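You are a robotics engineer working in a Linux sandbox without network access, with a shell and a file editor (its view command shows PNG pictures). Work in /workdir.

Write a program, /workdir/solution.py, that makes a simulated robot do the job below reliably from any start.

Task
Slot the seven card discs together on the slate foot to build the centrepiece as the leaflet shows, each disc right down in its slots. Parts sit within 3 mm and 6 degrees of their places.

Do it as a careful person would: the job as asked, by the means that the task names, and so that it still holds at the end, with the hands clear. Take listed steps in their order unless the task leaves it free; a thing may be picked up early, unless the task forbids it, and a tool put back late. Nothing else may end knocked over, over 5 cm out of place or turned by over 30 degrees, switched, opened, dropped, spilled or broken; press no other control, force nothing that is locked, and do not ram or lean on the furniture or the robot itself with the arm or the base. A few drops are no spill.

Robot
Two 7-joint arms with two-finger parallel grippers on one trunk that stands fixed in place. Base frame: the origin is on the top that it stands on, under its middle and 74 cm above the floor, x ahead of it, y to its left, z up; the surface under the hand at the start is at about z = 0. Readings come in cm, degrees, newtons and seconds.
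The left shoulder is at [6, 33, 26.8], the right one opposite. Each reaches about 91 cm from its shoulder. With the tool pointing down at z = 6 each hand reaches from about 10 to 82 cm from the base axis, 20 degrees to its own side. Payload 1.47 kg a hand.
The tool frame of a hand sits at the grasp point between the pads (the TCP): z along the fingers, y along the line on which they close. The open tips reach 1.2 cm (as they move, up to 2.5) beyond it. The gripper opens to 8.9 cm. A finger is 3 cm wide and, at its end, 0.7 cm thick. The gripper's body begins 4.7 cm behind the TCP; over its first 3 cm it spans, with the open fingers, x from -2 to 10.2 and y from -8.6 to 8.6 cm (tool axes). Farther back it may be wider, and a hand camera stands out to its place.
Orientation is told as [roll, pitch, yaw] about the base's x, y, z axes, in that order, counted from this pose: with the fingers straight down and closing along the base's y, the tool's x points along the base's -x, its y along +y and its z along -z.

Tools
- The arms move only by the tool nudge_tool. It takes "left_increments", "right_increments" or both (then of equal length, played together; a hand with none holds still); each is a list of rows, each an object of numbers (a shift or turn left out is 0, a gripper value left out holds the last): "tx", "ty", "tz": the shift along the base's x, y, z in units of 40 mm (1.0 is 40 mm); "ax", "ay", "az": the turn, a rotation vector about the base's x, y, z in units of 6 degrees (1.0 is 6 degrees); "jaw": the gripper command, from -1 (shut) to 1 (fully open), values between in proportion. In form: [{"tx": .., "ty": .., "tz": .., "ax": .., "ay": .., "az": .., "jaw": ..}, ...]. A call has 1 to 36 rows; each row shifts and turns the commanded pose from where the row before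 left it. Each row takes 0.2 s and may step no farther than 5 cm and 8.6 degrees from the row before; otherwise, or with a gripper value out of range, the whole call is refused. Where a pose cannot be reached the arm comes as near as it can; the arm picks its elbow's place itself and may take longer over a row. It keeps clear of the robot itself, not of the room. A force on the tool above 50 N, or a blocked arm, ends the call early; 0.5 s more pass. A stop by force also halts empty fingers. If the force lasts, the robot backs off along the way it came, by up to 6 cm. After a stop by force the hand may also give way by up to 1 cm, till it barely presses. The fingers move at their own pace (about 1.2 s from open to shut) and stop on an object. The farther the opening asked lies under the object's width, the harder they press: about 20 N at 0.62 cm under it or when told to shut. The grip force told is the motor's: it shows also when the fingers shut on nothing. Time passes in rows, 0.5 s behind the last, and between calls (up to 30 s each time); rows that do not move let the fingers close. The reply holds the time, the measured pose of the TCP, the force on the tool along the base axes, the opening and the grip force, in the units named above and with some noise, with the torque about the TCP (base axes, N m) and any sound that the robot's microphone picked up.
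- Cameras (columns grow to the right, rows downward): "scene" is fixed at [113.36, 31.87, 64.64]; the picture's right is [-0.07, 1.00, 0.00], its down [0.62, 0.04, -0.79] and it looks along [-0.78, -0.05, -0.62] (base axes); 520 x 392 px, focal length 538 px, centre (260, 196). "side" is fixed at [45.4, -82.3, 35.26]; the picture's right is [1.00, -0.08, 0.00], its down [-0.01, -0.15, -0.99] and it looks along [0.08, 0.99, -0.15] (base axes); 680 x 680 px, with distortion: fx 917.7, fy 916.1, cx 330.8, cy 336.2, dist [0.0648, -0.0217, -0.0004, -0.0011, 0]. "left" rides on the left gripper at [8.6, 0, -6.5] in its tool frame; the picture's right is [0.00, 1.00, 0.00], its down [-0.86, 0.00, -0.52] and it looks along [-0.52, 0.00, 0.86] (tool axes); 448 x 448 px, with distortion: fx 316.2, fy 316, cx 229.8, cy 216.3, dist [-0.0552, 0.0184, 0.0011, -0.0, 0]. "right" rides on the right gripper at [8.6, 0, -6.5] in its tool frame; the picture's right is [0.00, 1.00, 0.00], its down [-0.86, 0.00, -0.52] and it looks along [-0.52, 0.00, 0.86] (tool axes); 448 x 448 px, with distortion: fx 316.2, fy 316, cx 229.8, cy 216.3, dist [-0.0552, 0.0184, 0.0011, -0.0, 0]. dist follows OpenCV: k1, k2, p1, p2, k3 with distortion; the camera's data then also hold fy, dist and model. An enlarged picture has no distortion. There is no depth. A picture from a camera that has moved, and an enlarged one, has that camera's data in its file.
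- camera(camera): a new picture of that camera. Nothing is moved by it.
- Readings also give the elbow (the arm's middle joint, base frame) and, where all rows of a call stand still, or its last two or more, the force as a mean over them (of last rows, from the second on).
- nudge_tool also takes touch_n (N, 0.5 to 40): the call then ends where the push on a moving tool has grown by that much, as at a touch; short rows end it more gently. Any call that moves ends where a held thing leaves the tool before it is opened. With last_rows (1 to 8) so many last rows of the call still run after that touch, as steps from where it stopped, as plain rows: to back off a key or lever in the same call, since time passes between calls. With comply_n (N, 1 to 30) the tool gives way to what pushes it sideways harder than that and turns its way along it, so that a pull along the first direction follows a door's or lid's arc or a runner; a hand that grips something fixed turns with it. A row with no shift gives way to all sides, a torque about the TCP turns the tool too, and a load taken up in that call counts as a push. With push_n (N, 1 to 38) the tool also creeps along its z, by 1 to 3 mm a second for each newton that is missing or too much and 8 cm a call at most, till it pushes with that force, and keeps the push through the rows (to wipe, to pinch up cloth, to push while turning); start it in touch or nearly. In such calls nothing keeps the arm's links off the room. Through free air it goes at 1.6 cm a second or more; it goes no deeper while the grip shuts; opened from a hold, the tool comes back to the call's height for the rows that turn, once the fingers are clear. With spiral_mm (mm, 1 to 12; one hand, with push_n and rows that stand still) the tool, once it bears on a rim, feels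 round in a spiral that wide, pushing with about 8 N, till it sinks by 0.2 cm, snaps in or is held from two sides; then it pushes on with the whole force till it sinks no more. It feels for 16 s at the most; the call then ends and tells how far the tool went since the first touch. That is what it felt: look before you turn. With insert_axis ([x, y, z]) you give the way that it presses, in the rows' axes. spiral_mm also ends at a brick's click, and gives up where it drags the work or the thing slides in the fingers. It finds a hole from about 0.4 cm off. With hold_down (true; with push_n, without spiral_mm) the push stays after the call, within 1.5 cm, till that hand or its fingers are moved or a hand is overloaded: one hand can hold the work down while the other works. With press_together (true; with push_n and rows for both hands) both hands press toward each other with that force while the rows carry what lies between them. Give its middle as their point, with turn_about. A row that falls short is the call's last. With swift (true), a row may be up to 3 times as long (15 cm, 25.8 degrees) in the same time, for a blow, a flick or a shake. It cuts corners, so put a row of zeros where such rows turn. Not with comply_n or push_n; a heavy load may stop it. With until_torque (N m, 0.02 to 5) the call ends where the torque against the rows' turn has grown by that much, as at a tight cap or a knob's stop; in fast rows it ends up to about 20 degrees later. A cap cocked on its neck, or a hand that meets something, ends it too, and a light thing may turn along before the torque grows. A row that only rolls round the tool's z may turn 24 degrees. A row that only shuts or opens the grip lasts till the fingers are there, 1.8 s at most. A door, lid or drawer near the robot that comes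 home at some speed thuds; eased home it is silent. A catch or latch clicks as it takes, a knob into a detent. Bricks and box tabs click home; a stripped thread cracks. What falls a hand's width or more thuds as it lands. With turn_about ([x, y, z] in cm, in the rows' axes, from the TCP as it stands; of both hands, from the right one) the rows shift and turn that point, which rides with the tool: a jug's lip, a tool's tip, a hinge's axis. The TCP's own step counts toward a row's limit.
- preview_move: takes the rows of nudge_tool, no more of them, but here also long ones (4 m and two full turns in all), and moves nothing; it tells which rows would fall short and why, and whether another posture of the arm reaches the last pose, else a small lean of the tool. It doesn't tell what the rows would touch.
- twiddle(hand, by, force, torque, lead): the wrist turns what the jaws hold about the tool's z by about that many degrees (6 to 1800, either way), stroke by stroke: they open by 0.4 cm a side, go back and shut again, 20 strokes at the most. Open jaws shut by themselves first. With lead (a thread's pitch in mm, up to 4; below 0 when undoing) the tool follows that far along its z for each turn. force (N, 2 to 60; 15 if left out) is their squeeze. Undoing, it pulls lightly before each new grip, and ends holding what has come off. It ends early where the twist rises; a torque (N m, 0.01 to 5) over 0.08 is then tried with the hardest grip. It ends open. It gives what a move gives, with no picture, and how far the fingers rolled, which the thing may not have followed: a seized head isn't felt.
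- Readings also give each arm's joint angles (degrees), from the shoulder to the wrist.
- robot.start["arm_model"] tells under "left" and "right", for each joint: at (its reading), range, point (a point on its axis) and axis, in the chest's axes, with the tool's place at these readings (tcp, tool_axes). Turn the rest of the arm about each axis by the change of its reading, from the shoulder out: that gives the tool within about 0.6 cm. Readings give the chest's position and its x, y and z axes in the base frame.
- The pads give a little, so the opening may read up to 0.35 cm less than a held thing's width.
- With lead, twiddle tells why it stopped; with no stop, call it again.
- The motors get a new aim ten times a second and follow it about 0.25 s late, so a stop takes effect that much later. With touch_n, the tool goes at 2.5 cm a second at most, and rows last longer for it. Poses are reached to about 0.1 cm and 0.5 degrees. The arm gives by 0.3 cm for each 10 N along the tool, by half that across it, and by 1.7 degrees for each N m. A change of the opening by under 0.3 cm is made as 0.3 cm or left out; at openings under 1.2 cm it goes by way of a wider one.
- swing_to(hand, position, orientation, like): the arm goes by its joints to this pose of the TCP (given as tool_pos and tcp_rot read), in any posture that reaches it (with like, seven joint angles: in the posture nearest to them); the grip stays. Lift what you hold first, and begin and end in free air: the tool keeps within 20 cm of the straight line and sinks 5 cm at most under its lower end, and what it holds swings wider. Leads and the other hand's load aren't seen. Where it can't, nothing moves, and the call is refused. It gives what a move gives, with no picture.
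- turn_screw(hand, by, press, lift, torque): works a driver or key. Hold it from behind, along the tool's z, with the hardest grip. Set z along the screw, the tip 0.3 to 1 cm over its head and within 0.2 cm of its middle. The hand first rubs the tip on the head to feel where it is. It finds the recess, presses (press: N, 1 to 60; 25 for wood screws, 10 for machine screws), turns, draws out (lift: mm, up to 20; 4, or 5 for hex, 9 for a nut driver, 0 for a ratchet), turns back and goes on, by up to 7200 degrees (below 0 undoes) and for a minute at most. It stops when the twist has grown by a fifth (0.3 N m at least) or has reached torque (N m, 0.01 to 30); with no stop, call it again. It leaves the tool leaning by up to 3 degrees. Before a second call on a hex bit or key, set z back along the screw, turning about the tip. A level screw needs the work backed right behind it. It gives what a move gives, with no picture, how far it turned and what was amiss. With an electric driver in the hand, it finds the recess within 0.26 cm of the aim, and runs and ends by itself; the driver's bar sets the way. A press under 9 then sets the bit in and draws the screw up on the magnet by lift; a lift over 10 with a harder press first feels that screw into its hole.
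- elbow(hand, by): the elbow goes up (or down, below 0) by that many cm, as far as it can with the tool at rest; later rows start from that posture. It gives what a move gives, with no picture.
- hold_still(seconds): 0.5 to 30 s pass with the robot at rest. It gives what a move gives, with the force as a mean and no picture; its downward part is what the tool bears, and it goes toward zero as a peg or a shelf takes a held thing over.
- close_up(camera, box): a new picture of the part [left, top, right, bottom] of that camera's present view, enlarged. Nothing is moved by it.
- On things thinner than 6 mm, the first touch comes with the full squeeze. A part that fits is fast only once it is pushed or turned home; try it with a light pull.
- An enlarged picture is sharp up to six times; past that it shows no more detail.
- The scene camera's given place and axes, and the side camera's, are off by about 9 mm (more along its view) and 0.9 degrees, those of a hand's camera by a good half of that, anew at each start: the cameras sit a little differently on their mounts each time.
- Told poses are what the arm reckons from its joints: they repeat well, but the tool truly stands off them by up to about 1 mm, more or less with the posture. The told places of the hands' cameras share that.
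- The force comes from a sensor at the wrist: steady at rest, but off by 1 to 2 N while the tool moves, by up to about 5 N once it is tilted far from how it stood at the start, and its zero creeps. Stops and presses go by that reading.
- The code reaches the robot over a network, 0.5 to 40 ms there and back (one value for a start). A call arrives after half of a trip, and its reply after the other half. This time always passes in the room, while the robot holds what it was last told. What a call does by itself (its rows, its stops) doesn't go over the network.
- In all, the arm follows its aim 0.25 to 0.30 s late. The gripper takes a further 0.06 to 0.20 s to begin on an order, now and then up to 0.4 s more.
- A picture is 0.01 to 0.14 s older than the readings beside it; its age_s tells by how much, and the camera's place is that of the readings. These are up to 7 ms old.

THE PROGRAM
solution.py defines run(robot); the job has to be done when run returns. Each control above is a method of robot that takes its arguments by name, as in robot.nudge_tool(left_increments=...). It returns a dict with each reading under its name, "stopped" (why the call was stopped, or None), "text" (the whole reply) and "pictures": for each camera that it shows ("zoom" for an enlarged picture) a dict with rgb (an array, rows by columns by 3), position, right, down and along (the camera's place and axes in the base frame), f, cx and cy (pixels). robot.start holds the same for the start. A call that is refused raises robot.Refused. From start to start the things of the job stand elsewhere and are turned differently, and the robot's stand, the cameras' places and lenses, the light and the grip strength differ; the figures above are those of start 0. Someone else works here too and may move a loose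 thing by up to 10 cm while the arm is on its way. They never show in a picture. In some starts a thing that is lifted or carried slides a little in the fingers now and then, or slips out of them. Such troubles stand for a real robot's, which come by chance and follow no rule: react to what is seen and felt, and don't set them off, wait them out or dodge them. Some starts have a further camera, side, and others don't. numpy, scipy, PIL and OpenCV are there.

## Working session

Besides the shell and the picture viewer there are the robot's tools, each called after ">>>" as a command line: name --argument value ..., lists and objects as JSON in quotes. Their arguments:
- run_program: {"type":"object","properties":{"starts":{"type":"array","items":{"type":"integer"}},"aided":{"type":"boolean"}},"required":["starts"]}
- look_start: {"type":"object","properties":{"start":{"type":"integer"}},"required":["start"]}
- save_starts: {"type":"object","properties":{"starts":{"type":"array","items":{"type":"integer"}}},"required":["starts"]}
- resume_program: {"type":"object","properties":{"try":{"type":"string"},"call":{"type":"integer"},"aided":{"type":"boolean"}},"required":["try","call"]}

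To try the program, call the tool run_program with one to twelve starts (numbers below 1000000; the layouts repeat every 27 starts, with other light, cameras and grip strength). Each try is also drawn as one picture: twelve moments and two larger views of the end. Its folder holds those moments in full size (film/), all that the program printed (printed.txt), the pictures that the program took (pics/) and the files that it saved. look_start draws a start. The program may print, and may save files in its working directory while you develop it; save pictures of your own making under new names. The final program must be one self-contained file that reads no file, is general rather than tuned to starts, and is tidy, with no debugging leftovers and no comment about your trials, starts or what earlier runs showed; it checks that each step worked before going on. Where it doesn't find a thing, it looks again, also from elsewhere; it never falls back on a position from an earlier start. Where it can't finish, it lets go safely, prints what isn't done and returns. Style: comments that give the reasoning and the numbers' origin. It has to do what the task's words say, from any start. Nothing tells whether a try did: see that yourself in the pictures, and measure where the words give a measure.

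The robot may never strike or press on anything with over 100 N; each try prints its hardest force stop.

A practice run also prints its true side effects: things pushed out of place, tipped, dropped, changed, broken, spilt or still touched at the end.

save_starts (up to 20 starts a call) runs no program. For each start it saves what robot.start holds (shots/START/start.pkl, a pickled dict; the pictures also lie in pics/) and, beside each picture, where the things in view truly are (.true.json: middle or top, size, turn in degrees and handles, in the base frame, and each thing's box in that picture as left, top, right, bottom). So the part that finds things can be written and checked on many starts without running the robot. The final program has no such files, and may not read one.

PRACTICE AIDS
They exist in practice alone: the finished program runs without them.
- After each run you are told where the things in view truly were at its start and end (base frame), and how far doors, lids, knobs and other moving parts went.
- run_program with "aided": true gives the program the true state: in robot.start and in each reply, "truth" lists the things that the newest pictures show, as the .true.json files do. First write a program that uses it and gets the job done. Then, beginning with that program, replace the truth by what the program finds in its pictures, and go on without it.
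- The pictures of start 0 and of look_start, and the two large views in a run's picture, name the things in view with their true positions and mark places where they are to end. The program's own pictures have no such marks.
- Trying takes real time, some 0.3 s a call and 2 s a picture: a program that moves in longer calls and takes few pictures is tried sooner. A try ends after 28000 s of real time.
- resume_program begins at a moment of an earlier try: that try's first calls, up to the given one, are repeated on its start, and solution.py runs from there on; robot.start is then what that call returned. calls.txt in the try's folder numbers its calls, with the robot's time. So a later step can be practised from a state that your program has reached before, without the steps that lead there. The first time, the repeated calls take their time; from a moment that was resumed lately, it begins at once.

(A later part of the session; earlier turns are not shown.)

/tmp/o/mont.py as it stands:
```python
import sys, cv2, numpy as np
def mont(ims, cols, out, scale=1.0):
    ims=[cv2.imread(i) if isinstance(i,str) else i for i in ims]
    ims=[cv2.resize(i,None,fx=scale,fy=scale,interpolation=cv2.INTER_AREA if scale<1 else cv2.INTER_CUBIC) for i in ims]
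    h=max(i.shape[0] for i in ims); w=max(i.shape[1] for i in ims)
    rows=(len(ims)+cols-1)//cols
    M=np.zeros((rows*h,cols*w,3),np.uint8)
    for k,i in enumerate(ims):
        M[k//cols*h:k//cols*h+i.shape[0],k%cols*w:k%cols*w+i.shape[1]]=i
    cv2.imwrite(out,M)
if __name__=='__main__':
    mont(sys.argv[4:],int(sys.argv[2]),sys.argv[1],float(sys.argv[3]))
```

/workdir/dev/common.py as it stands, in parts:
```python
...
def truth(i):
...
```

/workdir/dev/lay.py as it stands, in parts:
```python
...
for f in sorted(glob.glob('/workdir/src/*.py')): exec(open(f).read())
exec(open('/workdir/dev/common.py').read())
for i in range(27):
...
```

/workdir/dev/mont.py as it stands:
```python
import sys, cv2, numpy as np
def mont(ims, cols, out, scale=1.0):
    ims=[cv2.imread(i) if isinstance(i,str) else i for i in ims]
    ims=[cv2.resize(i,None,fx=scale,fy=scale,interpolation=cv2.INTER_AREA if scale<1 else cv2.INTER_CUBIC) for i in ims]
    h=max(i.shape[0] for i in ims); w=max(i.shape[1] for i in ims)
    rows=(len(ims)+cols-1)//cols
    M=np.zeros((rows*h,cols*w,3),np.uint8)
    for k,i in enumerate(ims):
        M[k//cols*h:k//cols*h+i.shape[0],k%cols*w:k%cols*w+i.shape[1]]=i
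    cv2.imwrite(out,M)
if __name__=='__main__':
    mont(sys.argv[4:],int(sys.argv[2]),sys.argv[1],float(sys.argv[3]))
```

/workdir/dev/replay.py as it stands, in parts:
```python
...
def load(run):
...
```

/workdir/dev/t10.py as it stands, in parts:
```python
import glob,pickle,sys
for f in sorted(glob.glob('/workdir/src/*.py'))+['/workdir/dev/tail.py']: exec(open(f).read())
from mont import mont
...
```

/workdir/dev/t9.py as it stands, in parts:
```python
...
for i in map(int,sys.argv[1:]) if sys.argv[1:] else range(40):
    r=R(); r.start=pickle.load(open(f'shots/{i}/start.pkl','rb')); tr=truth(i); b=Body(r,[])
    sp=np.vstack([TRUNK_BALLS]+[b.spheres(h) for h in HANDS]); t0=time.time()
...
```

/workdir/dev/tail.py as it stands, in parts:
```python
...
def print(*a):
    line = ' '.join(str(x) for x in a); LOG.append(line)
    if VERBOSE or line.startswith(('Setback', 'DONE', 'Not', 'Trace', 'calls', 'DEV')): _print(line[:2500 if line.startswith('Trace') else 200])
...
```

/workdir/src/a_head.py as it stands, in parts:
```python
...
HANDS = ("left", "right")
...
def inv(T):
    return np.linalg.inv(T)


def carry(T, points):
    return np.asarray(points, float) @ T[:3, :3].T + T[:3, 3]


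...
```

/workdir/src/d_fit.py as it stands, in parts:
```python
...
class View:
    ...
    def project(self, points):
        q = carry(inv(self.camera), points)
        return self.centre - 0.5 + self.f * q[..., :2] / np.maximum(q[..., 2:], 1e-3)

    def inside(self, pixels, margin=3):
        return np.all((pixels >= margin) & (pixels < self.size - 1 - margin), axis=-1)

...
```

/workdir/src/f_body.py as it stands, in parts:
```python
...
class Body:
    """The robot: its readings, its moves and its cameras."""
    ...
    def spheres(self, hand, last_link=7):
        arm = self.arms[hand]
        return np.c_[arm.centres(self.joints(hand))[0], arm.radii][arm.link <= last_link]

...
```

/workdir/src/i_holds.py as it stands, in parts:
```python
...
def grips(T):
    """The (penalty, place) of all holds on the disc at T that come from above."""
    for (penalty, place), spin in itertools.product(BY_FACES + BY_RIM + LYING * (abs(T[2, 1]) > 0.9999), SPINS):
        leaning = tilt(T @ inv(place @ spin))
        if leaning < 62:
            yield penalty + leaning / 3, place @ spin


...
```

View /workdir/runs/018_start1/film.png

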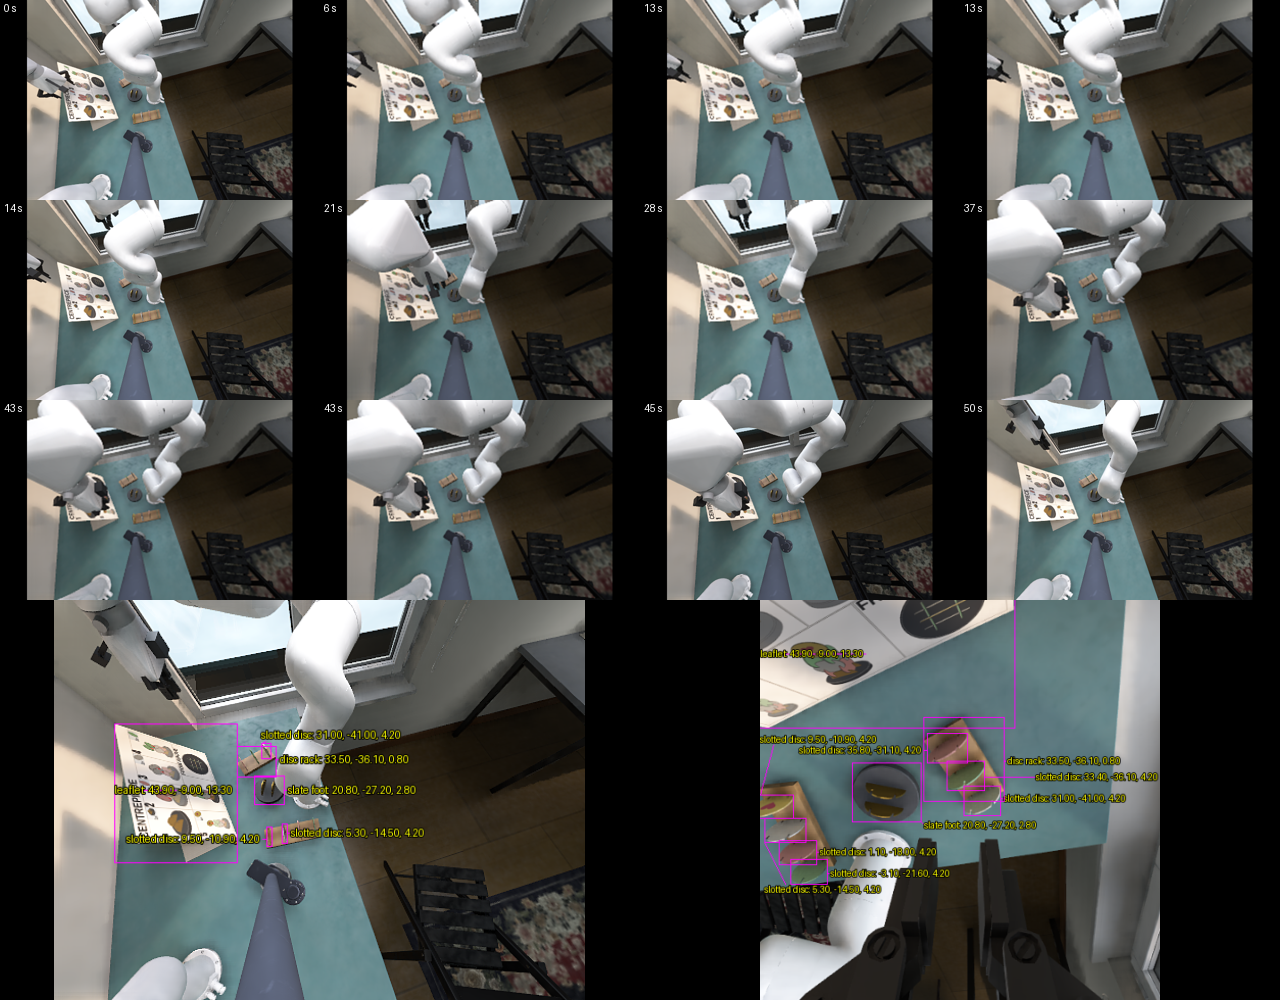

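```bash
cd /workdir; sed -i 's/LYING \* (abs(T\[2, 1\]) > 0.9999)/LYING * bool(abs(T[2, 1]) > 0.9999)/' src/i_holds.py; cat > dev/t12.py <<'E'
import glob
for f in sorted(glob.glob('/workdir/src/*.py'))+['/workdir/dev/common.py']: exec(open(f).read())
class R: pass
ims=[]; S=2.0
def px(xy): return (np.array([ -np.asarray(xy)[...,1]+100, 120-np.asarray(xy)[...,0]]).T*S).astype(np.int32)
for i in map(int,sys.argv[1:]):
    r=R(); r.start=pickle.load(open(f'shots/{i}/start.pkl','rb')); tr=truth(i); b=Body(r,[])
    X,Y=np.meshgrid(120-np.arange(340)/S,100-np.arange(400)/S,indexing='ij'); P=np.stack([X,Y,0*X],-1)
    im=np.zeros((340,400,3),np.uint8)
    for c in ('left','right','scene'):
        v=b.lenses[c]; p=v.project(P).astype(np.float32); ok=v.inside(p)&(carry(inv(v.camera),P)[...,2]>0)
        w=cv2.remap(v.rgb[:,:,::-1],p[...,0],p[...,1],cv2.INTER_LINEAR); im[ok]=w[ok]
    for h in HANDS:
        for s in b.spheres(h): cv2.circle(im,px(s[:2]),int(s[3]*S),(0,255,255),1)
    if 'leaflet' in tr: cv2.polylines(im,[px(carry(tr['leaflet'],[(-21,-9.6,0),(21,-9.6,0),(21,9.6,0),(-21,9.6,0)])[:,:2])],True,(0,0,255),1)
    for k in (3,4,'foot'):
        if k in tr: cv2.circle(im,px(tr[k][:2,3]),8,(255,0,255),2)
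    cv2.putText(im,str(i),(5,25),0,1,(0,0,255),2); ims.append(im)
mont(ims,4,'view/m.jpg',0.9)
E
python3 dev/t12.py 0 2 3 6 1 12 15 18 7 13 17 23
```

```text
(no output)
```

View /workdir/view/m.jpg

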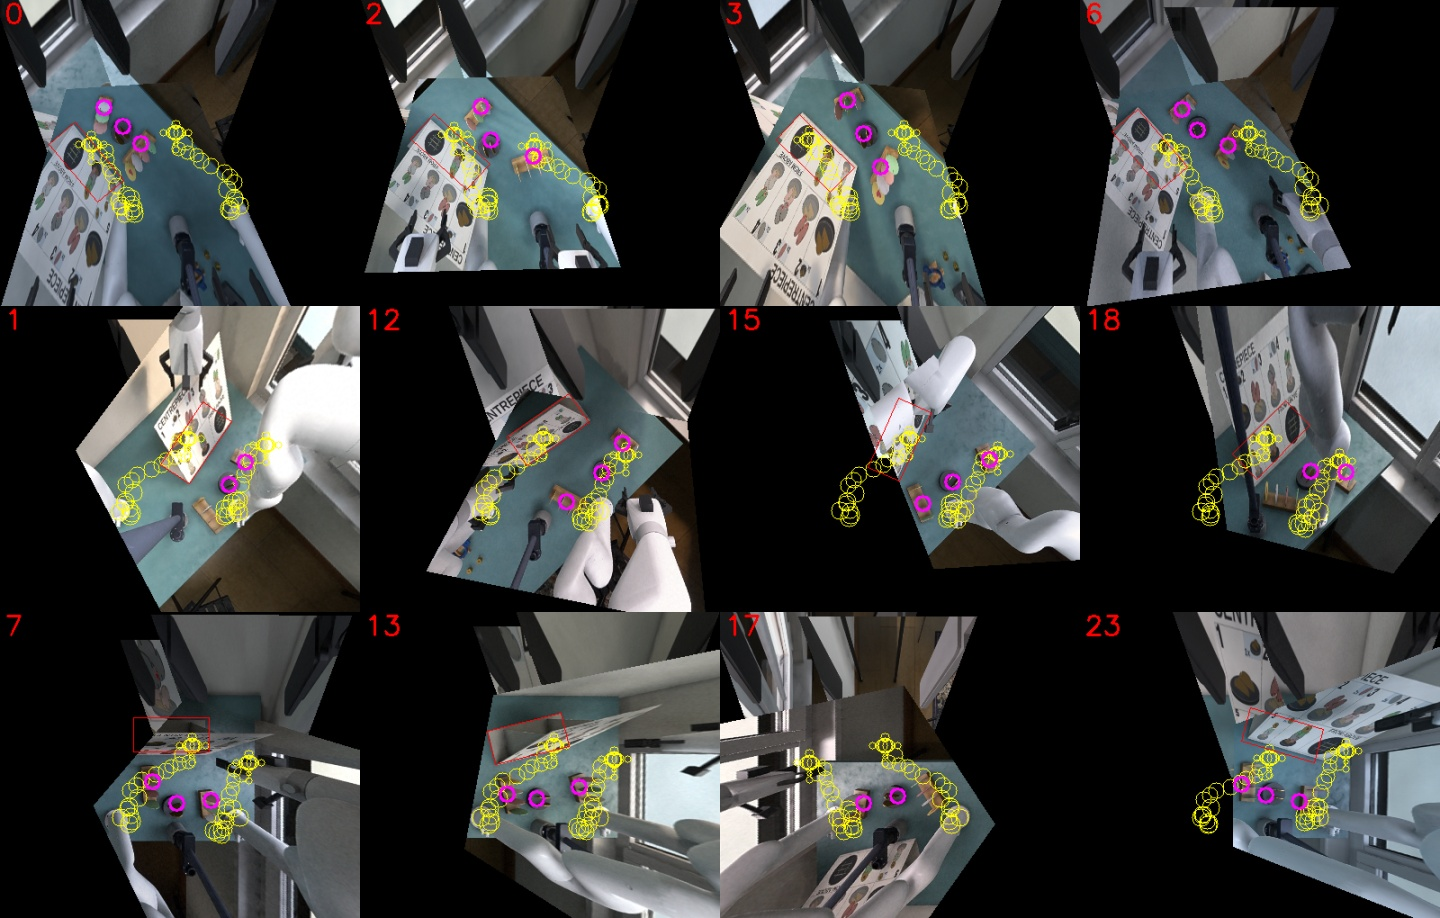

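```bash
cd /workdir; python3 - <<'E'
import pickle,numpy as np
np.set_printoptions(precision=2,suppress=True,linewidth=200,legacy='1.25')
for i in range(27):
    s=pickle.load(open(f'shots/{i}/start.pkl','rb'))
    print(i,{c:(np.round(p['position']).tolist(),np.round(p['along'],1).tolist()) for c,p in s['pictures'].items() if c in('scene','side')}, s['left_tool_pos'], s['right_tool_pos'])
E
ls runs/018_start1/pics; python3 dev/mont.py view/m.jpg 3 1.0 $(ls runs/018_start1/pics/*.png | grep -v zoom)
```

```text
0 {'scene': ([113.0, 32.0, 65.0], [-0.8, -0.1, -0.6]), 'side': ([45.0, -82.0, 35.0], [0.1, 1.0, -0.1])} [39.87, 49.18, 33.51] [46.26, 2.35, 34.67]
1 {'scene': ([-13.0, -5.0, 77.0], [0.2, -0.3, -0.9]), 'side': ([-42.0, 6.0, 48.0], [0.8, -0.4, -0.4])} [46.03, -4.54, 25.55] [42.93, -47.56, 26.78]
2 {'scene': ([107.0, 29.0, 81.0], [-0.6, -0.0, -0.8]), 'side': ([54.0, -66.0, 38.0], [0.0, 1.0, -0.3])} [45.12, 47.55, 32.54] [39.01, 3.03, 32.87]
3 {'scene': ([121.0, 16.0, 61.0], [-0.8, 0.1, -0.5]), 'side': ([32.0, -58.0, 51.0], [0.2, 0.9, -0.4])} [42.35, 50.23, 31.4] [46.22, -2.04, 32.3]
4 {'scene': ([112.0, 29.0, 59.0], [-0.8, -0.1, -0.5]), 'side': ([40.0, -51.0, 36.0], [0.1, 1.0, -0.3])} [42.07, 48.3, 28.64] [46.21, 2.18, 31.79]
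5 {'scene': ([124.0, 25.0, 61.0], [-0.8, 0.0, -0.5]), 'side': ([41.0, -52.0, 41.0], [0.2, 0.9, -0.3])} [38.85, 50.97, 31.73] [46.13, 3.31, 34.59]
6 {'scene': ([104.0, 44.0, 80.0], [-0.7, -0.1, -0.8]), 'side': ([51.0, -48.0, 34.0], [0.0, 1.0, -0.2])} [38.32, 51.35, 34.97] [45.88, 6.03, 27.2]
7 {'scene': ([62.0, 45.0, 67.0], [-0.5, -0.6, -0.7]), 'side': ([2.0, 2.0, 103.0], [0.1, -0.1, -1.0])} [45.78, -6.92, 22.19] [36.18, -38.27, 32.27]
8 {'scene': ([108.0, 2.0, 71.0], [-0.7, 0.3, -0.7]), 'side': ([-15.0, -25.0, 33.0], [0.8, 0.6, -0.2])} [37.63, 39.96, 32.29] [46.13, 4.02, 34.34]
9 {'scene': ([111.0, 37.0, 66.0], [-0.8, -0.1, -0.6]), 'side': ([28.0, -41.0, 49.0], [0.3, 0.8, -0.4])} [33.68, 50.53, 34.69] [46.2, 1.71, 35.09]
10 {'scene': ([-2.0, 9.0, 77.0], [0.6, 0.2, -0.8]), 'side': ([44.0, -53.0, 33.0], [0.1, 1.0, -0.2])} [33.36, 47.93, 35.2] [46.24, 0.09, 32.99]
11 {'scene': ([107.0, 31.0, 78.0], [-0.6, 0.0, -0.8]), 'side': ([38.0, -45.0, 41.0], [0.3, 0.9, -0.3])} [41.8, 48.59, 31.6] [45.89, 6.08, 27.04]
12 {'scene': ([75.0, -38.0, 85.0], [-0.5, 0.1, -0.9]), 'side': ([-96.0, 59.0, 56.0], [0.8, -0.6, -0.3])} [46.25, -1.85, 34.88] [37.17, -47.73, 31.98]
13 {'scene': ([42.0, 93.0, 76.0], [-0.2, -0.8, -0.5]), 'side': ([-3.0, -0.0, 100.0], [0.3, -0.1, -0.9])} [45.64, -7.71, 25.54] [37.98, -41.5, 33.48]
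14 {'scene': ([-2.0, -3.0, 88.0], [0.6, 0.3, -0.7]), 'side': ([24.0, -55.0, 36.0], [0.4, 0.9, -0.2])} [15.25, 60.85, 32.95] [38.75, 5.53, 30.74]
15 {'scene': ([12.0, 17.0, 90.0], [0.2, -0.5, -0.8]), 'side': ([-95.0, -40.0, 42.0], [1.0, 0.0, -0.2])} [45.98, -5.37, 25.35] [37.54, -54.24, 35.07]
16 {'scene': ([113.0, 30.0, 73.0], [-0.8, 0.0, -0.7]), 'side': ([37.0, -80.0, 59.0], [0.2, 0.9, -0.4])} [34.49, 53.26, 35.2] [46.26, 1.16, 28.98]
17 {'scene': ([74.0, -78.0, 83.0], [-0.5, 0.7, -0.6]), 'side': ([135.0, -92.0, 66.0], [-0.7, 0.6, -0.3])} [36.41, 50.35, 35.23] [45.52, 8.38, 27.97]
18 {'scene': ([-83.0, -10.0, 81.0], [0.8, -0.2, -0.5]), 'side': ([-21.0, 41.0, 48.0], [0.6, -0.7, -0.4])} [46.2, -3.41, 35.18] [33.79, -44.36, 34.87]
19 {'scene': ([-11.0, -5.0, 78.0], [0.3, -0.3, -0.9]), 'side': ([-175.0, -31.0, 78.0], [1.0, -0.0, -0.3])} [46.27, -1.1, 32.04] [35.11, -53.55, 34.91]
20 {'scene': ([46.0, 65.0, 106.0], [-0.2, -0.6, -0.8]), 'side': ([-3.0, 8.0, 100.0], [0.3, -0.2, -0.9])} [46.19, -2.16, 31.8] [44.0, -46.63, 27.22]
21 {'scene': ([-0.0, -17.0, 71.0], [0.5, 0.5, -0.7]), 'side': ([41.0, -54.0, 46.0], [0.1, 0.9, -0.4])} [41.26, 46.66, 34.13] [38.88, 4.68, 28.83]
22 {'scene': ([100.0, 37.0, 81.0], [-0.6, -0.1, -0.8]), 'side': ([23.0, -44.0, 51.0], [0.3, 0.8, -0.4])} [38.95, 50.86, 30.55] [46.22, 2.38, 30.43]
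23 {'scene': ([24.0, 58.0, 62.0], [-0.0, -0.8, -0.6]), 'side': ([56.0, 136.0, 50.0], [-0.2, -1.0, -0.2])} [38.82, -5.33, 31.94] [42.62, -47.84, 31.61]
24 {'scene': ([55.0, 81.0, 91.0], [-0.3, -0.7, -0.6]), 'side': ([-10.0, -8.0, 101.0], [0.3, 0.1, -0.9])} [45.46, -8.51, 29.82] [39.05, -46.55, 34.98]
25 {'scene': ([55.0, 43.0, 70.0], [-0.4, -0.6, -0.7]), 'side': ([-2.0, 8.0, 99.0], [0.3, -0.3, -0.9])} [45.45, -8.82, 26.49] [44.62, -47.67, 26.67]
26 {'scene': ([44.0, 88.0, 79.0], [-0.2, -0.8, -0.6]), 'side': ([-4.0, 8.0, 101.0], [0.3, -0.3, -0.9])} [45.73, -7.29, 22.22] [37.65, -51.83, 32.49]
000_left.json
000_left.png
000_right.json
000_right.png
000_scene.json
000_scene.png
000_side.json
000_side.png
007_scene.json
007_scene.png
012_left.json
012_left.png
013_zoom.json
013_zoom.png
018_right.json
018_right.png
019_zoom.json
019_zoom.png
023_left.json
023_left.png
024_zoom.json
024_zoom.png
028_scene.json
028_scene.png
031_right.json
031_right.png
032_zoom.json
032_zoom.png
```

View /workdir/view/m.jpg

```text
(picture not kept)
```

```bash
cd /workdir; wc -l src/*.py dev/*; cat src/a_head.py src/b_shapes.py src/c_arm.py
```

```text
      89 src/a_head.py
     253 src/b_shapes.py
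     124 src/c_arm.py
     197 src/d_fit.py
     136 src/e_plan.py
     271 src/f_body.py
     210 src/g_find.py
     101 src/h_measure.py
     134 src/i_holds.py
     528 src/j_job.py
      11 dev/aid.py
      45 dev/bot1.py
      16 dev/calls.py
      25 dev/common.py
      18 dev/ds1.py
   37953 dev/held.pkl
      27 dev/k0.py
      41 dev/kin.py
       9 dev/lay.py
      39 dev/lib0.py
       6 dev/ls.py
       1 dev/mk.sh
      12 dev/mont.py
      23 dev/replay.py
       4 dev/rp.py
      16 dev/slips.py
      14 dev/t1.py
      26 dev/t10.py
      37 dev/t11.py
      19 dev/t12.py
      23 dev/t2.py
      41 dev/t3.py
      53 dev/t4.py
      14 dev/t5.py
      22 dev/t6.py
      16 dev/t7.py
      11 dev/t8.py
      21 dev/t9.py
      67 dev/tail.py
      23 dev/x1.py
      50 dev/x2.py
      54 dev/x3.py
   40780 total
"""Build the slotted-disc centrepiece on its slate foot.

Lengths are in cm, angles in degrees, poses are 4x4 matrices in the robot's base frame.
"""
import heapq
import itertools
import math
from collections import namedtuple

import cv2
import numpy as np
from scipy.optimize import least_squares, linear_sum_assignment
from scipy.spatial import ConvexHull
from scipy.spatial.distance import cdist
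from scipy.spatial.transform import Rotation

HANDS = ("left", "right")
RANDOM = np.random.default_rng(0)


class Trouble(Exception):
    """A step that did not work out."""


class NoWay(Trouble):
    """An arm cannot get to where it is wanted."""


class Missing(Trouble):
    """A thing is not where it was last seen."""

    def __init__(self, thing):
        super().__init__(f"the {thing.name} is not where it was")
        self.thing = thing


class Astray(Trouble):
    """A disc is neither in its rack, nor in the fingers, nor in its seat."""

    def __init__(self, disc, near, how):
        super().__init__(f"a {disc.colour} disc {how}")
        self.disc, self.near = disc, near


# ---------------------------------------------------------------- poses

def pose(x=0.0, y=0.0, z=0.0, yaw=0.0, spin=0.0, lean=0.0):
    """A shift, then turns about z (yaw), the new x (lean) and the new y (spin)."""
    T = np.eye(4)
    T[:3, :3] = Rotation.from_euler("ZXY", [yaw, lean, spin], degrees=True).as_matrix()
    T[:3, 3] = x, y, z
    return T


def angles(T):
    """The yaw, spin and lean of a pose."""
    yaw, lean, spin = Rotation.from_matrix(T[:3, :3]).as_euler("ZXY", degrees=True)
    return yaw, spin, lean


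def twist(v):
    """The pose for a shift v[:3] and a rotation vector v[3:]."""
    T = np.eye(4)
    T[:3, :3] = cv2.Rodrigues(np.radians(np.asarray(v[3:], float)))[0]
    T[:3, 3] = v[:3]
    return T


def rotvec(R):
    return Rotation.from_matrix(R[:3, :3]).as_rotvec(degrees=True)


def inv(T):
    return np.linalg.inv(T)


def carry(T, points):
    return np.asarray(points, float) @ T[:3, :3].T + T[:3, 3]


def unit(v):
    return v / np.maximum(np.linalg.norm(v, axis=-1, keepdims=True), 1e-12)


def wrap(angle, period=360.0):
    return (angle + period / 2) % period - period / 2


DOWN = np.diag([-1.0, 1.0, -1.0, 1.0])      # the tool's axes at roll = pitch = yaw = 0


# ---------------------------------------------------------------- the parts' shapes

# Sizes of the kit, measured in enlarged pictures.
RADIUS, THICK = 3.5, 0.25       # a disc; the foot's two brass fins are halves of one
HALF_SPAN = 2.0                 # a slot's distance from the disc's upright middle line
SLOT_HALF, SLOT_DEPTH = 0.15, 1.07
FLARE_HALF, FLARE_DEPTH = 0.30, 0.33
FOOT_RADIUS, FOOT_TOP = 6.0, 2.0
RACK_WIDTH, RACK_TOP, RACK_PITCH, RACK_END = 7.0, 1.6, 5.5, 2.0
RACK_DISC_Z = 4.2               # height of a disc's middle while it stands in a rack


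class Plate:
    """An outline in the x-z plane, anticlockwise, made thick along y."""

    def __init__(self, outline, thick, spacing=0.12):
        self.half = thick / 2
        a = np.array(outline, float)
        step = np.roll(a, -1, 0) - a
        ahead = np.insert(unit(step), 1, 0, axis=1)
        across = np.array([0.0, 1.0, 0.0])
        outward = np.cross(across, ahead)
        edges = []              # point, direction, the two faces that meet there, whether they form a corner
        for i, (x, z) in enumerate(a):
            count = max(1, round(math.hypot(*step[i]) / spacing))
            for s, side in itertools.product((np.arange(count) + 0.5) / count, (-1, 1)):
                point = x + s * step[i, 0], side * self.half, z + s * step[i, 1]
                edges.append((point, ahead[i], side * across, outward[i], True))
            count = max(2, round(thick / spacing))
            for s in (np.arange(count) + 1.0) / (count + 1) - 0.5:
                edges.append(((x, s * thick, z), across, outward[i - 1], outward[i], outward[i - 1] @ outward[i] < 0.9))
        self.points, self.directions, self.face_a, self.face_b, self.sharp = (np.array(e) for e in zip(*edges))
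        self.low, self.high = np.insert(a.min(0), 1, -self.half), np.insert(a.max(0), 1, self.half)
        self.cell = np.ptp(a, axis=0).max() / 700
        self.solid = np.zeros((702, 702), np.uint8)
        cv2.fillPoly(self.solid, [np.rint((a - a.min(0)) / self.cell).astype(np.int32)], 1)
        self.solid = cv2.erode(self.solid, np.ones((3, 3)))

    def hides(self, eye, points):
        """Which points lie behind this plate as seen from the eye (all in the plate's frame)."""
        ray = points - eye
        ray[np.abs(ray) < 1e-9] = 1e-9
        ends = (self.low + 0.005 - eye) / ray, (self.high - 0.005 - eye) / ray
        enter = np.maximum(np.minimum(*ends).max(1), 0)
        leave = np.minimum(np.maximum(*ends).min(1), 1 - 0.03 / np.linalg.norm(ray, axis=1))
        hidden = enter < leave
        t = np.linspace(enter[hidden], leave[hidden], 9)
        at = np.rint((eye + t[..., None] * ray[hidden] - self.low) / self.cell).astype(int)
        hidden[hidden] = self.solid[at[..., 2], at[..., 0]].any(0)
        return hidden

    def showing(self, eye):
        """Which edge points lie on an outline or on a corner that faces the eye."""
        a, b = (np.sum((eye - self.points) * face, 1) > 0 for face in (self.face_a, self.face_b))
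        return (a != b) | (a & self.sharp)


def rim(x):
    """Height of a disc's rim above its middle at x."""
    return math.sqrt(RADIUS ** 2 - x * x)


def half_outline(slots):
    """The upper half of a disc, from right to left, with a flared slot at each x in slots."""
    def arc(x0, x1):
        a0, a1 = math.acos(x0 / RADIUS), math.acos(x1 / RADIUS)
        return [(RADIUS * math.cos(a), RADIUS * math.sin(a)) for a in np.linspace(a0, a1, 2 + int((a1 - a0) / 0.04))]

    points, start = [], RADIUS
    for x in sorted(slots, reverse=True):
        neck = rim(x) - FLARE_DEPTH
        walls = []
        for side in (1, -1):
            wall = [(x + side * SLOT_HALF, rim(x) - SLOT_DEPTH), (x + side * SLOT_HALF, neck)]
            # The flare widens until it meets the rim, or else goes on straight up to it.
            flare = np.linspace(wall[1], (x + side * FLARE_HALF, rim(x)), 60)
            end_x, end_z = flare[np.hypot(*flare.T) < RADIUS][-1]
            if rim(end_x) - end_z > 0.02:
                wall.append((end_x, end_z))
            walls.append(wall + [(end_x, rim(end_x))])
        points += arc(start, walls[0][-1][0])[:-1] + walls[0][::-1] + walls[1][:-1]
        start = walls[1][-1][0]
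    return points + arc(start, -RADIUS)


def disc_plate(top_slots):
    lower = [(-x, -z) for x, z in half_outline((-HALF_SPAN, HALF_SPAN))]
    return Plate(half_outline(top_slots)[:-1] + lower[:-1], THICK)


def box_plate(x0, x1, z0, z1, thick, spacing=0.3):
    return Plate([(x0, z0), (x1, z0), (x1, z1), (x0, z1)], thick, spacing)


def round_plate(radius, thick, spacing):
    a = np.linspace(0, 2 * math.pi, round(2 * math.pi * radius / spacing), endpoint=False)
    return Plate(radius * np.c_[np.cos(a), np.sin(a)], thick, spacing)


PAIR = (-HALF_SPAN, HALF_SPAN)
DISC = {"pink": disc_plate(PAIR), "grey": disc_plate(PAIR), "green": disc_plate((0.0,)), "gold": disc_plate(())}
FIN = Plate(half_outline(PAIR), THICK)
BLANK = round_plate(RADIUS, THICK, 0.14)        # a disc without slots, for when its spin is not known
SLATE = round_plate(FOOT_RADIUS, FOOT_TOP, 0.6)

LEVELS = ("pink", "pink", "grey", "grey", "green", "green", "gold")      # the leaflet's order
LEAFLET_WIDTH, LEAFLET_TOP = 42.0, 26.5
LEAFLET_FRONT, LEAFLET_RIDGE, LEAFLET_BACK = -9.65, 3.75, 9.65          # along its y; it faces -y


def root(x):
    """How far from a disc's middle the slot at x ends."""
    return rim(x) - SLOT_DEPTH


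def seats():
    """Where the discs belong, in the foot's frame: each level across the last, root on root."""
    found, z = [], FOOT_TOP
    for level in range(3):
        z += 2 * root(HALF_SPAN)
        found += [pose(z=z, yaw=90 * (level + 1)) @ pose(y=side) for side in PAIR]
    return found + [pose(z=z + root(0) + root(HALF_SPAN))]


def symmetries(colour):
    """The turns that leave a disc as it was; pink and grey ones are slotted alike above and below."""
    flips = [pose(), pose(yaw=180)]
    return flips + [flip @ pose(spin=180) for flip in flips if colour in ("pink", "grey")]


# A solid is a pose with half sizes: three for a box, or radius and half thickness for a cylinder along y.
DISC_SOLID = (RADIUS, THICK / 2)


def distance(points, solids):
    """How far points lie from the nearest solid; below 0 inside one."""
    found = np.full(points.shape[:-1], np.inf)
    for T, half in solids:
        offsets = np.abs((points - T[:3, 3]) @ T[:3, :3])
        if len(half) == 2:
            offsets = np.stack([np.hypot(offsets[..., 0], offsets[..., 2]), offsets[..., 1]], axis=-1)
        beyond = offsets - half
        found = np.minimum(found, np.linalg.norm(np.maximum(beyond, 0), axis=-1) + np.minimum(beyond.max(-1), 0))
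    return found


def ring(radius, count, y=0.0):
    """Points on a circle about y."""
    a = np.arange(count) * 2 * math.pi / count
    return np.c_[radius * np.sin(a), np.full(count, y), radius * np.cos(a)]


def corners(solids):
    """Points that span the solids."""
    signs = np.array(list(itertools.product((-1, 1), repeat=3)))
    return np.vstack([carry(T, signs * half if len(half) == 3 else np.vstack([ring(half[0], 20, y) for y in (-half[1], half[1])]))
                      for T, half in solids])


class Part:
    """A plate that belongs to a thing."""

    def __init__(self, plate, place, colour=None):
        self.plate, self.place, self.colour = plate, place, colour


class Thing:
    """Something that stands on the table; T is its pose, or None while that is not known."""

    def __init__(self, name, parts, bodies=(), screens=()):
        self.name, self.parts, self.T = name, parts, None
        self.bodies = bodies        # (place, half sizes, paint) of the solids that are no discs
        self.screens = screens      # parts that hide others, but whose own edges are too faint to go by

    def laid_out(self, T=None):
        return [(part.plate, (self.T if T is None else T) @ part.place) for part in self.parts]

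    def plates(self, without=None):
        return [(part.plate, self.T @ part.place) for part in (*self.parts, *self.screens) if part is not without]

    def discs(self):
        return [part for part in self.parts if part.colour]

    def painted_solids(self, T=None, without=None):
        own = [*self.bodies, *((disc.place, DISC_SOLID, disc.colour) for disc in self.discs() if disc is not without)]
        return [((self.T if T is None else T) @ place, half, paint) for place, half, paint in own]

    def solids(self, T=None, without=None):
        return [solid[:2] for solid in self.painted_solids(T, without)]


class Tower(Thing):
    """The foot and the discs that are on it so far."""

    def __init__(self):
        fins = [Part(FIN, pose(y=side, z=FOOT_TOP)) for side in PAIR]
        slate = Part(SLATE, pose(z=FOOT_TOP / 2, lean=90))
        bodies = [(fin.place, DISC_SOLID, "brass") for fin in fins] + [(slate.place, (FOOT_RADIUS, FOOT_TOP / 2), "slate")]
        super().__init__("foot", fins, bodies, [slate])

    def top(self):
        return self.parts[-1].place[2, 3] + RADIUS

    def free_seats(self):
        """The empty seats of the lowest level that has any."""
        empty = [seat for seat in seats() if all(np.linalg.norm((seat - part.place)[:3, 3]) > 1 for part in self.parts)]
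        return [seat for seat in empty if seat[2, 3] < empty[0][2, 3] + 1]

    def bearers(self, seat):
        """The two parts that a seat rests on."""
        return [part for part in self.parts if part.place[2, 3] < seat[2, 3] - 1][-2:]


class Rack(Thing):
    """A board with a row of grooves, along its y, for the discs."""

    def __init__(self, count):
        self.length = RACK_PITCH * (count - 1) + 2 * RACK_END
        board = Part(box_plate(-RACK_WIDTH / 2, RACK_WIDTH / 2, 0, RACK_TOP, self.length), pose())
        # Until their colours are known the discs are taken as plain ones.
        discs = [Part(DISC["gold"], pose(y=RACK_PITCH * (i - (count - 1) / 2), z=RACK_DISC_Z), "gold") for i in range(count)]
        super().__init__(f"rack for {count}", [board] + discs,
                         [(pose(z=RACK_TOP / 2), (RACK_WIDTH / 2, self.length / 2, RACK_TOP / 2), "wood")])


class Leaflet(Thing):
    """A card folded like a tent."""

    def __init__(self):
        side = [(LEAFLET_FRONT, 0), (LEAFLET_BACK, 0), (LEAFLET_RIDGE, LEAFLET_TOP)]
        # Two panels, each taken 2 cm thicker and larger than it is, as its place is only known roughly.
        panels = [(pose(y=(foot + LEAFLET_RIDGE) / 2, z=LEAFLET_TOP / 2,
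                        lean=math.degrees(math.atan2(foot - LEAFLET_RIDGE, LEAFLET_TOP))),
                   (LEAFLET_WIDTH / 2 + 1, 1, math.hypot(foot - LEAFLET_RIDGE, LEAFLET_TOP) / 2 + 1), "paper")
                  for foot in (LEAFLET_FRONT, LEAFLET_BACK)]
        super().__init__("leaflet", [Part(Plate(side, LEAFLET_WIDTH, 1.0), pose(yaw=90))], panels)


class Stray(Thing):
    """A disc that has got loose; it may lie, lean or stand anyhow."""

    def __init__(self, disc, near):
        disc.place = pose()
        super().__init__(f"loose {disc.colour} disc", [disc])
        self.near = near            # where it was last known to be


def seated(disc, offset):
    """Whether a disc's pose in a seat's frame is within the task's 3 mm and 6 degrees, less what pictures may be off."""
    turned = min(np.linalg.norm(rotvec(offset @ same)) for same in symmetries(disc.colour))
    return np.linalg.norm(offset[:3, 3]) < 0.25 and turned < 5


# ---------------------------------------------------------------- the arms' geometry

def balls(a, b, radius, count):
    """Spheres (x, y, z, radius) strung from a to b."""
    return [(*p, radius) for p in np.linspace(a, b, count)]


# Points on the seven joint axes and the TCP, from the shoulder, with all joints at zero
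# (robot.start["arm_model"] turned back to zero).  Joints 1, 3, 5, 7 then turn about z and
# the others about y; the left arm is the right one's mirror image.
JOINTS = np.array([[0, 0, 0], [0, 0, 0], [0, 0, 29.3], [5.25, 0, 29.3],
                   [-2.5, 0, 63.55], [-2.5, 0, 63.55], [-10.1, 0, 73.25]])
TCP_AT_ZERO = pose(-10.1, 0, 88.24, yaw=180)
# Spheres that cover the column and links 1 to 6 in that posture, sized from side views.
LINK_BALLS = [balls((0, 0, -24), (0, 0, -11), 5.0, 4),
              balls((0, 0, -6), (0, 0, 0), 5.2, 2),
              balls((0, 6, 0), (0, 6, 7), 5.2, 2) + balls((0, 4, 13), (0, 0, 19), 4.8, 2),
              balls((0, 0, 23), (5.25, 0, 29.3), 5.0, 2),
              balls((5.25, -6, 29.3), (1, -5.5, 37), 4.8, 3) + balls((-2.5, -2, 44), (-2.5, 0, 50), 4.5, 2),
              balls((-2.5, 0, 54), (-2.5, 5, 63.5), 4.3, 3),
              balls((-2.5, 0, 63.5), (-10.1, 0, 63.5), 4.5, 2) + [(-10.1, 0, 69, 4.3)]]
# The same in the tool's frame: gripper body, camera and its stalk, and the box opposite.
PALM_BALLS = (balls((0, -2, -9), (0, 2, -9), 3.8, 2) + [(0, 0, -14, 4.5)]
              + [(9.7, 0, -7.6, 2.3), (6, 0, -10.5, 1.5), (-4.7, 0, -11, 2.5)])
LOAD_BALL = (0, 0, 3.0, 4.2)      # the fingers and a disc, even one that has slid down by 1
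# The trunk between the arms, in the base frame: socket, bracket and the mast leaning back.
TRUNK_BALLS = np.array([(0, 0, 3, 5), (0, 0, 8, 4.5), (5.3, 0, 11.3, 2.8), (-5, 0, 12, 4.5)]
                       + balls((-1, 0, 14), (-16, 0, 80), 2.5, 14))
FULL_OPENING = 8.9


def tip_reach(opening):
    """How far the fingertips lie beyond the TCP: on their 5.5 cm links they go from 1.2 (open) to 2.5."""
    return 1.2 + math.sqrt(5.5 ** 2 - (3.55 - (FULL_OPENING - opening) / 2) ** 2) - 4.2


def hand_balls(opening):
    """Spheres that cover a hand closely, for work between the discs: tips, pads, finger roots, links and palm."""
    tip, pad = tip_reach(opening), opening / 2
    finger = [(x, pad + radius, tip - back, radius)
              for radius, backs, count in ((0.4, (0.4, 1.0), 5), (0.85, (1.9, 2.8), 3), (1.4, (4.4,), 2))
              for back in backs for x in np.linspace(-1, 1, count) * max(1.55 - radius, 0.5)]
    finger += balls((0, pad + 2.4, tip - 6.1), (0, 3.5, -9), 2.0, 3)[:2]
    return np.array(finger + [(x, -y, z, radius) for x, y, z, radius in finger] + PALM_BALLS)


def turn(axis, degrees):
    """Rotation matrices about x, y or z (axis 0, 1, 2) for an array of angles."""
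    K = np.cross(np.eye(3), np.eye(3)[axis])
    a = np.radians(degrees)[..., None, None]
    return np.eye(3) + np.sin(a) * K + (1 - np.cos(a)) * (K @ K)


class Arm:
    """Forward and inverse kinematics of one arm, for many postures at once."""

    def __init__(self, model, chest):
        self.low, self.high = np.array(model["range"]).T
        self.shoulder = np.add(chest, model["point"][0])
        self.mirror = np.sign(model["axis"][0][2])
        self.signs = np.where(np.arange(7) % 2, 1.0, self.mirror)
        self.cover(FULL_OPENING)

    def cover(self, opening):
        """Lay out the spheres for this opening; the last one takes in the fingers and a disc in them."""
        knuckle = opening / 2 + 2.6
        links = LINK_BALLS + [PALM_BALLS + balls((0, -knuckle, -4.7), (0, knuckle, -4.7), 2.2, 2) + [LOAD_BALL]]
        self.link = np.array([i for i, link in enumerate(links) for _ in link])
        self.local = np.array([(x, y * self.mirror, z, 1) for link in links for x, y, z, _ in link])
        self.radii = np.array([ball[3] for link in links for ball in link])

    def frames(self, q):
        """Poses of the column, links 1 to 6 and the tool: (postures, 8, 4, 4)."""
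        q = np.atleast_2d(q) * self.signs
        T = np.tile(pose(*self.shoulder), (len(q), 8, 1, 1))
        for i in range(7):
            step = np.tile(np.eye(4), (len(q), 1, 1))
            step[:, :3, :3] = turn(1 if i % 2 else 2, q[:, i])
            step[:, :3, 3] = JOINTS[i] - step[:, :3, :3] @ JOINTS[i]
            T[:, i + 1] = T[:, i] @ step
        T[:, 7] = T[:, 7] @ TCP_AT_ZERO
        return T

    def tool(self, q):
        return self.frames(q)[0, 7]

    def centres(self, q):
        """Where the covering spheres are: (postures, spheres, 3)."""
        return np.einsum("nsij,sj->nsi", self.frames(q)[:, self.link, :3], self.local)

    def postures(self, T):
        """All postures that put the tool at T, with joint 7 as the free parameter."""
        q7 = np.arange(-170.0, 170.0, 0.5)
        R6 = (T @ inv(TCP_AT_ZERO))[:3, :3] @ turn(2, -q7)
        wrist = T[:3, 3] - self.shoulder - R6 @ (TCP_AT_ZERO[:3, 3] - JOINTS[4])
        upper, fore = JOINTS[3], JOINTS[4] - JOINTS[3]
        with np.errstate(invalid="ignore"):
            # The wrist's distance from the shoulder fixes the elbow's bend.
            cos = (np.sum(wrist ** 2, 1) - upper @ upper - fore @ fore) / (2 * math.hypot(*upper) * math.hypot(*fore))
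            q4 = np.degrees(np.arccos(cos) + math.atan2(upper[0], upper[2]) - math.atan2(fore[0], fore[2]))
            # The line from shoulder to wrist, seen from link 4 and from link 6, gives joints 5 and 6.
            v = turn(1, -q4) @ upper + fore
            w = np.einsum("nji,nj->ni", R6, wrist)
            bend = np.degrees(np.arcsin(-w[:, 1] / v[:, 0]))
        found = []
        for q5 in (bend, wrap(180 - bend)):
            q6 = wrap(np.degrees(np.arctan2(np.cos(np.radians(q5)) * v[:, 0], v[:, 2]) - np.arctan2(w[:, 0], w[:, 2])))
            R3 = R6 @ turn(1, -q6) @ turn(2, -q5) @ turn(1, -q4)
            for s in (1, -1):
                q1 = np.degrees(np.arctan2(s * R3[:, 1, 2], s * R3[:, 0, 2]))
                q2 = s * np.degrees(np.arccos(np.clip(R3[:, 2, 2], -1, 1)))
                q3 = np.degrees(np.arctan2(s * R3[:, 2, 1], -s * R3[:, 2, 0]))
                found.append(np.c_[q1, q2, q3, q4, q5, q6, q7] * self.signs)
        q = np.vstack(found)
        return q[np.all((q > self.low + 3) & (q < self.high - 3), axis=1)]

    def strain(self, q):
        """How awkward postures are: twisted out of the upright plane, stretched, or near a joint's stop."""
        twisted = np.abs(q[:, 2]) / 15 + np.abs(wrap(q[:, 4], 180)) / 15 + 3 * (np.abs(q[:, 4]) > 90)
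        stretched = np.maximum(50 - q[:, 3], 0) ** 2 / 150
        cramped = np.sum(np.maximum(30 - np.minimum(q - self.low, self.high - q), 0) ** 2, 1) / 150
        return twisted + stretched + cramped + np.maximum(np.abs(q[:, 6]) - 90, 0) ** 2 / 1000
```

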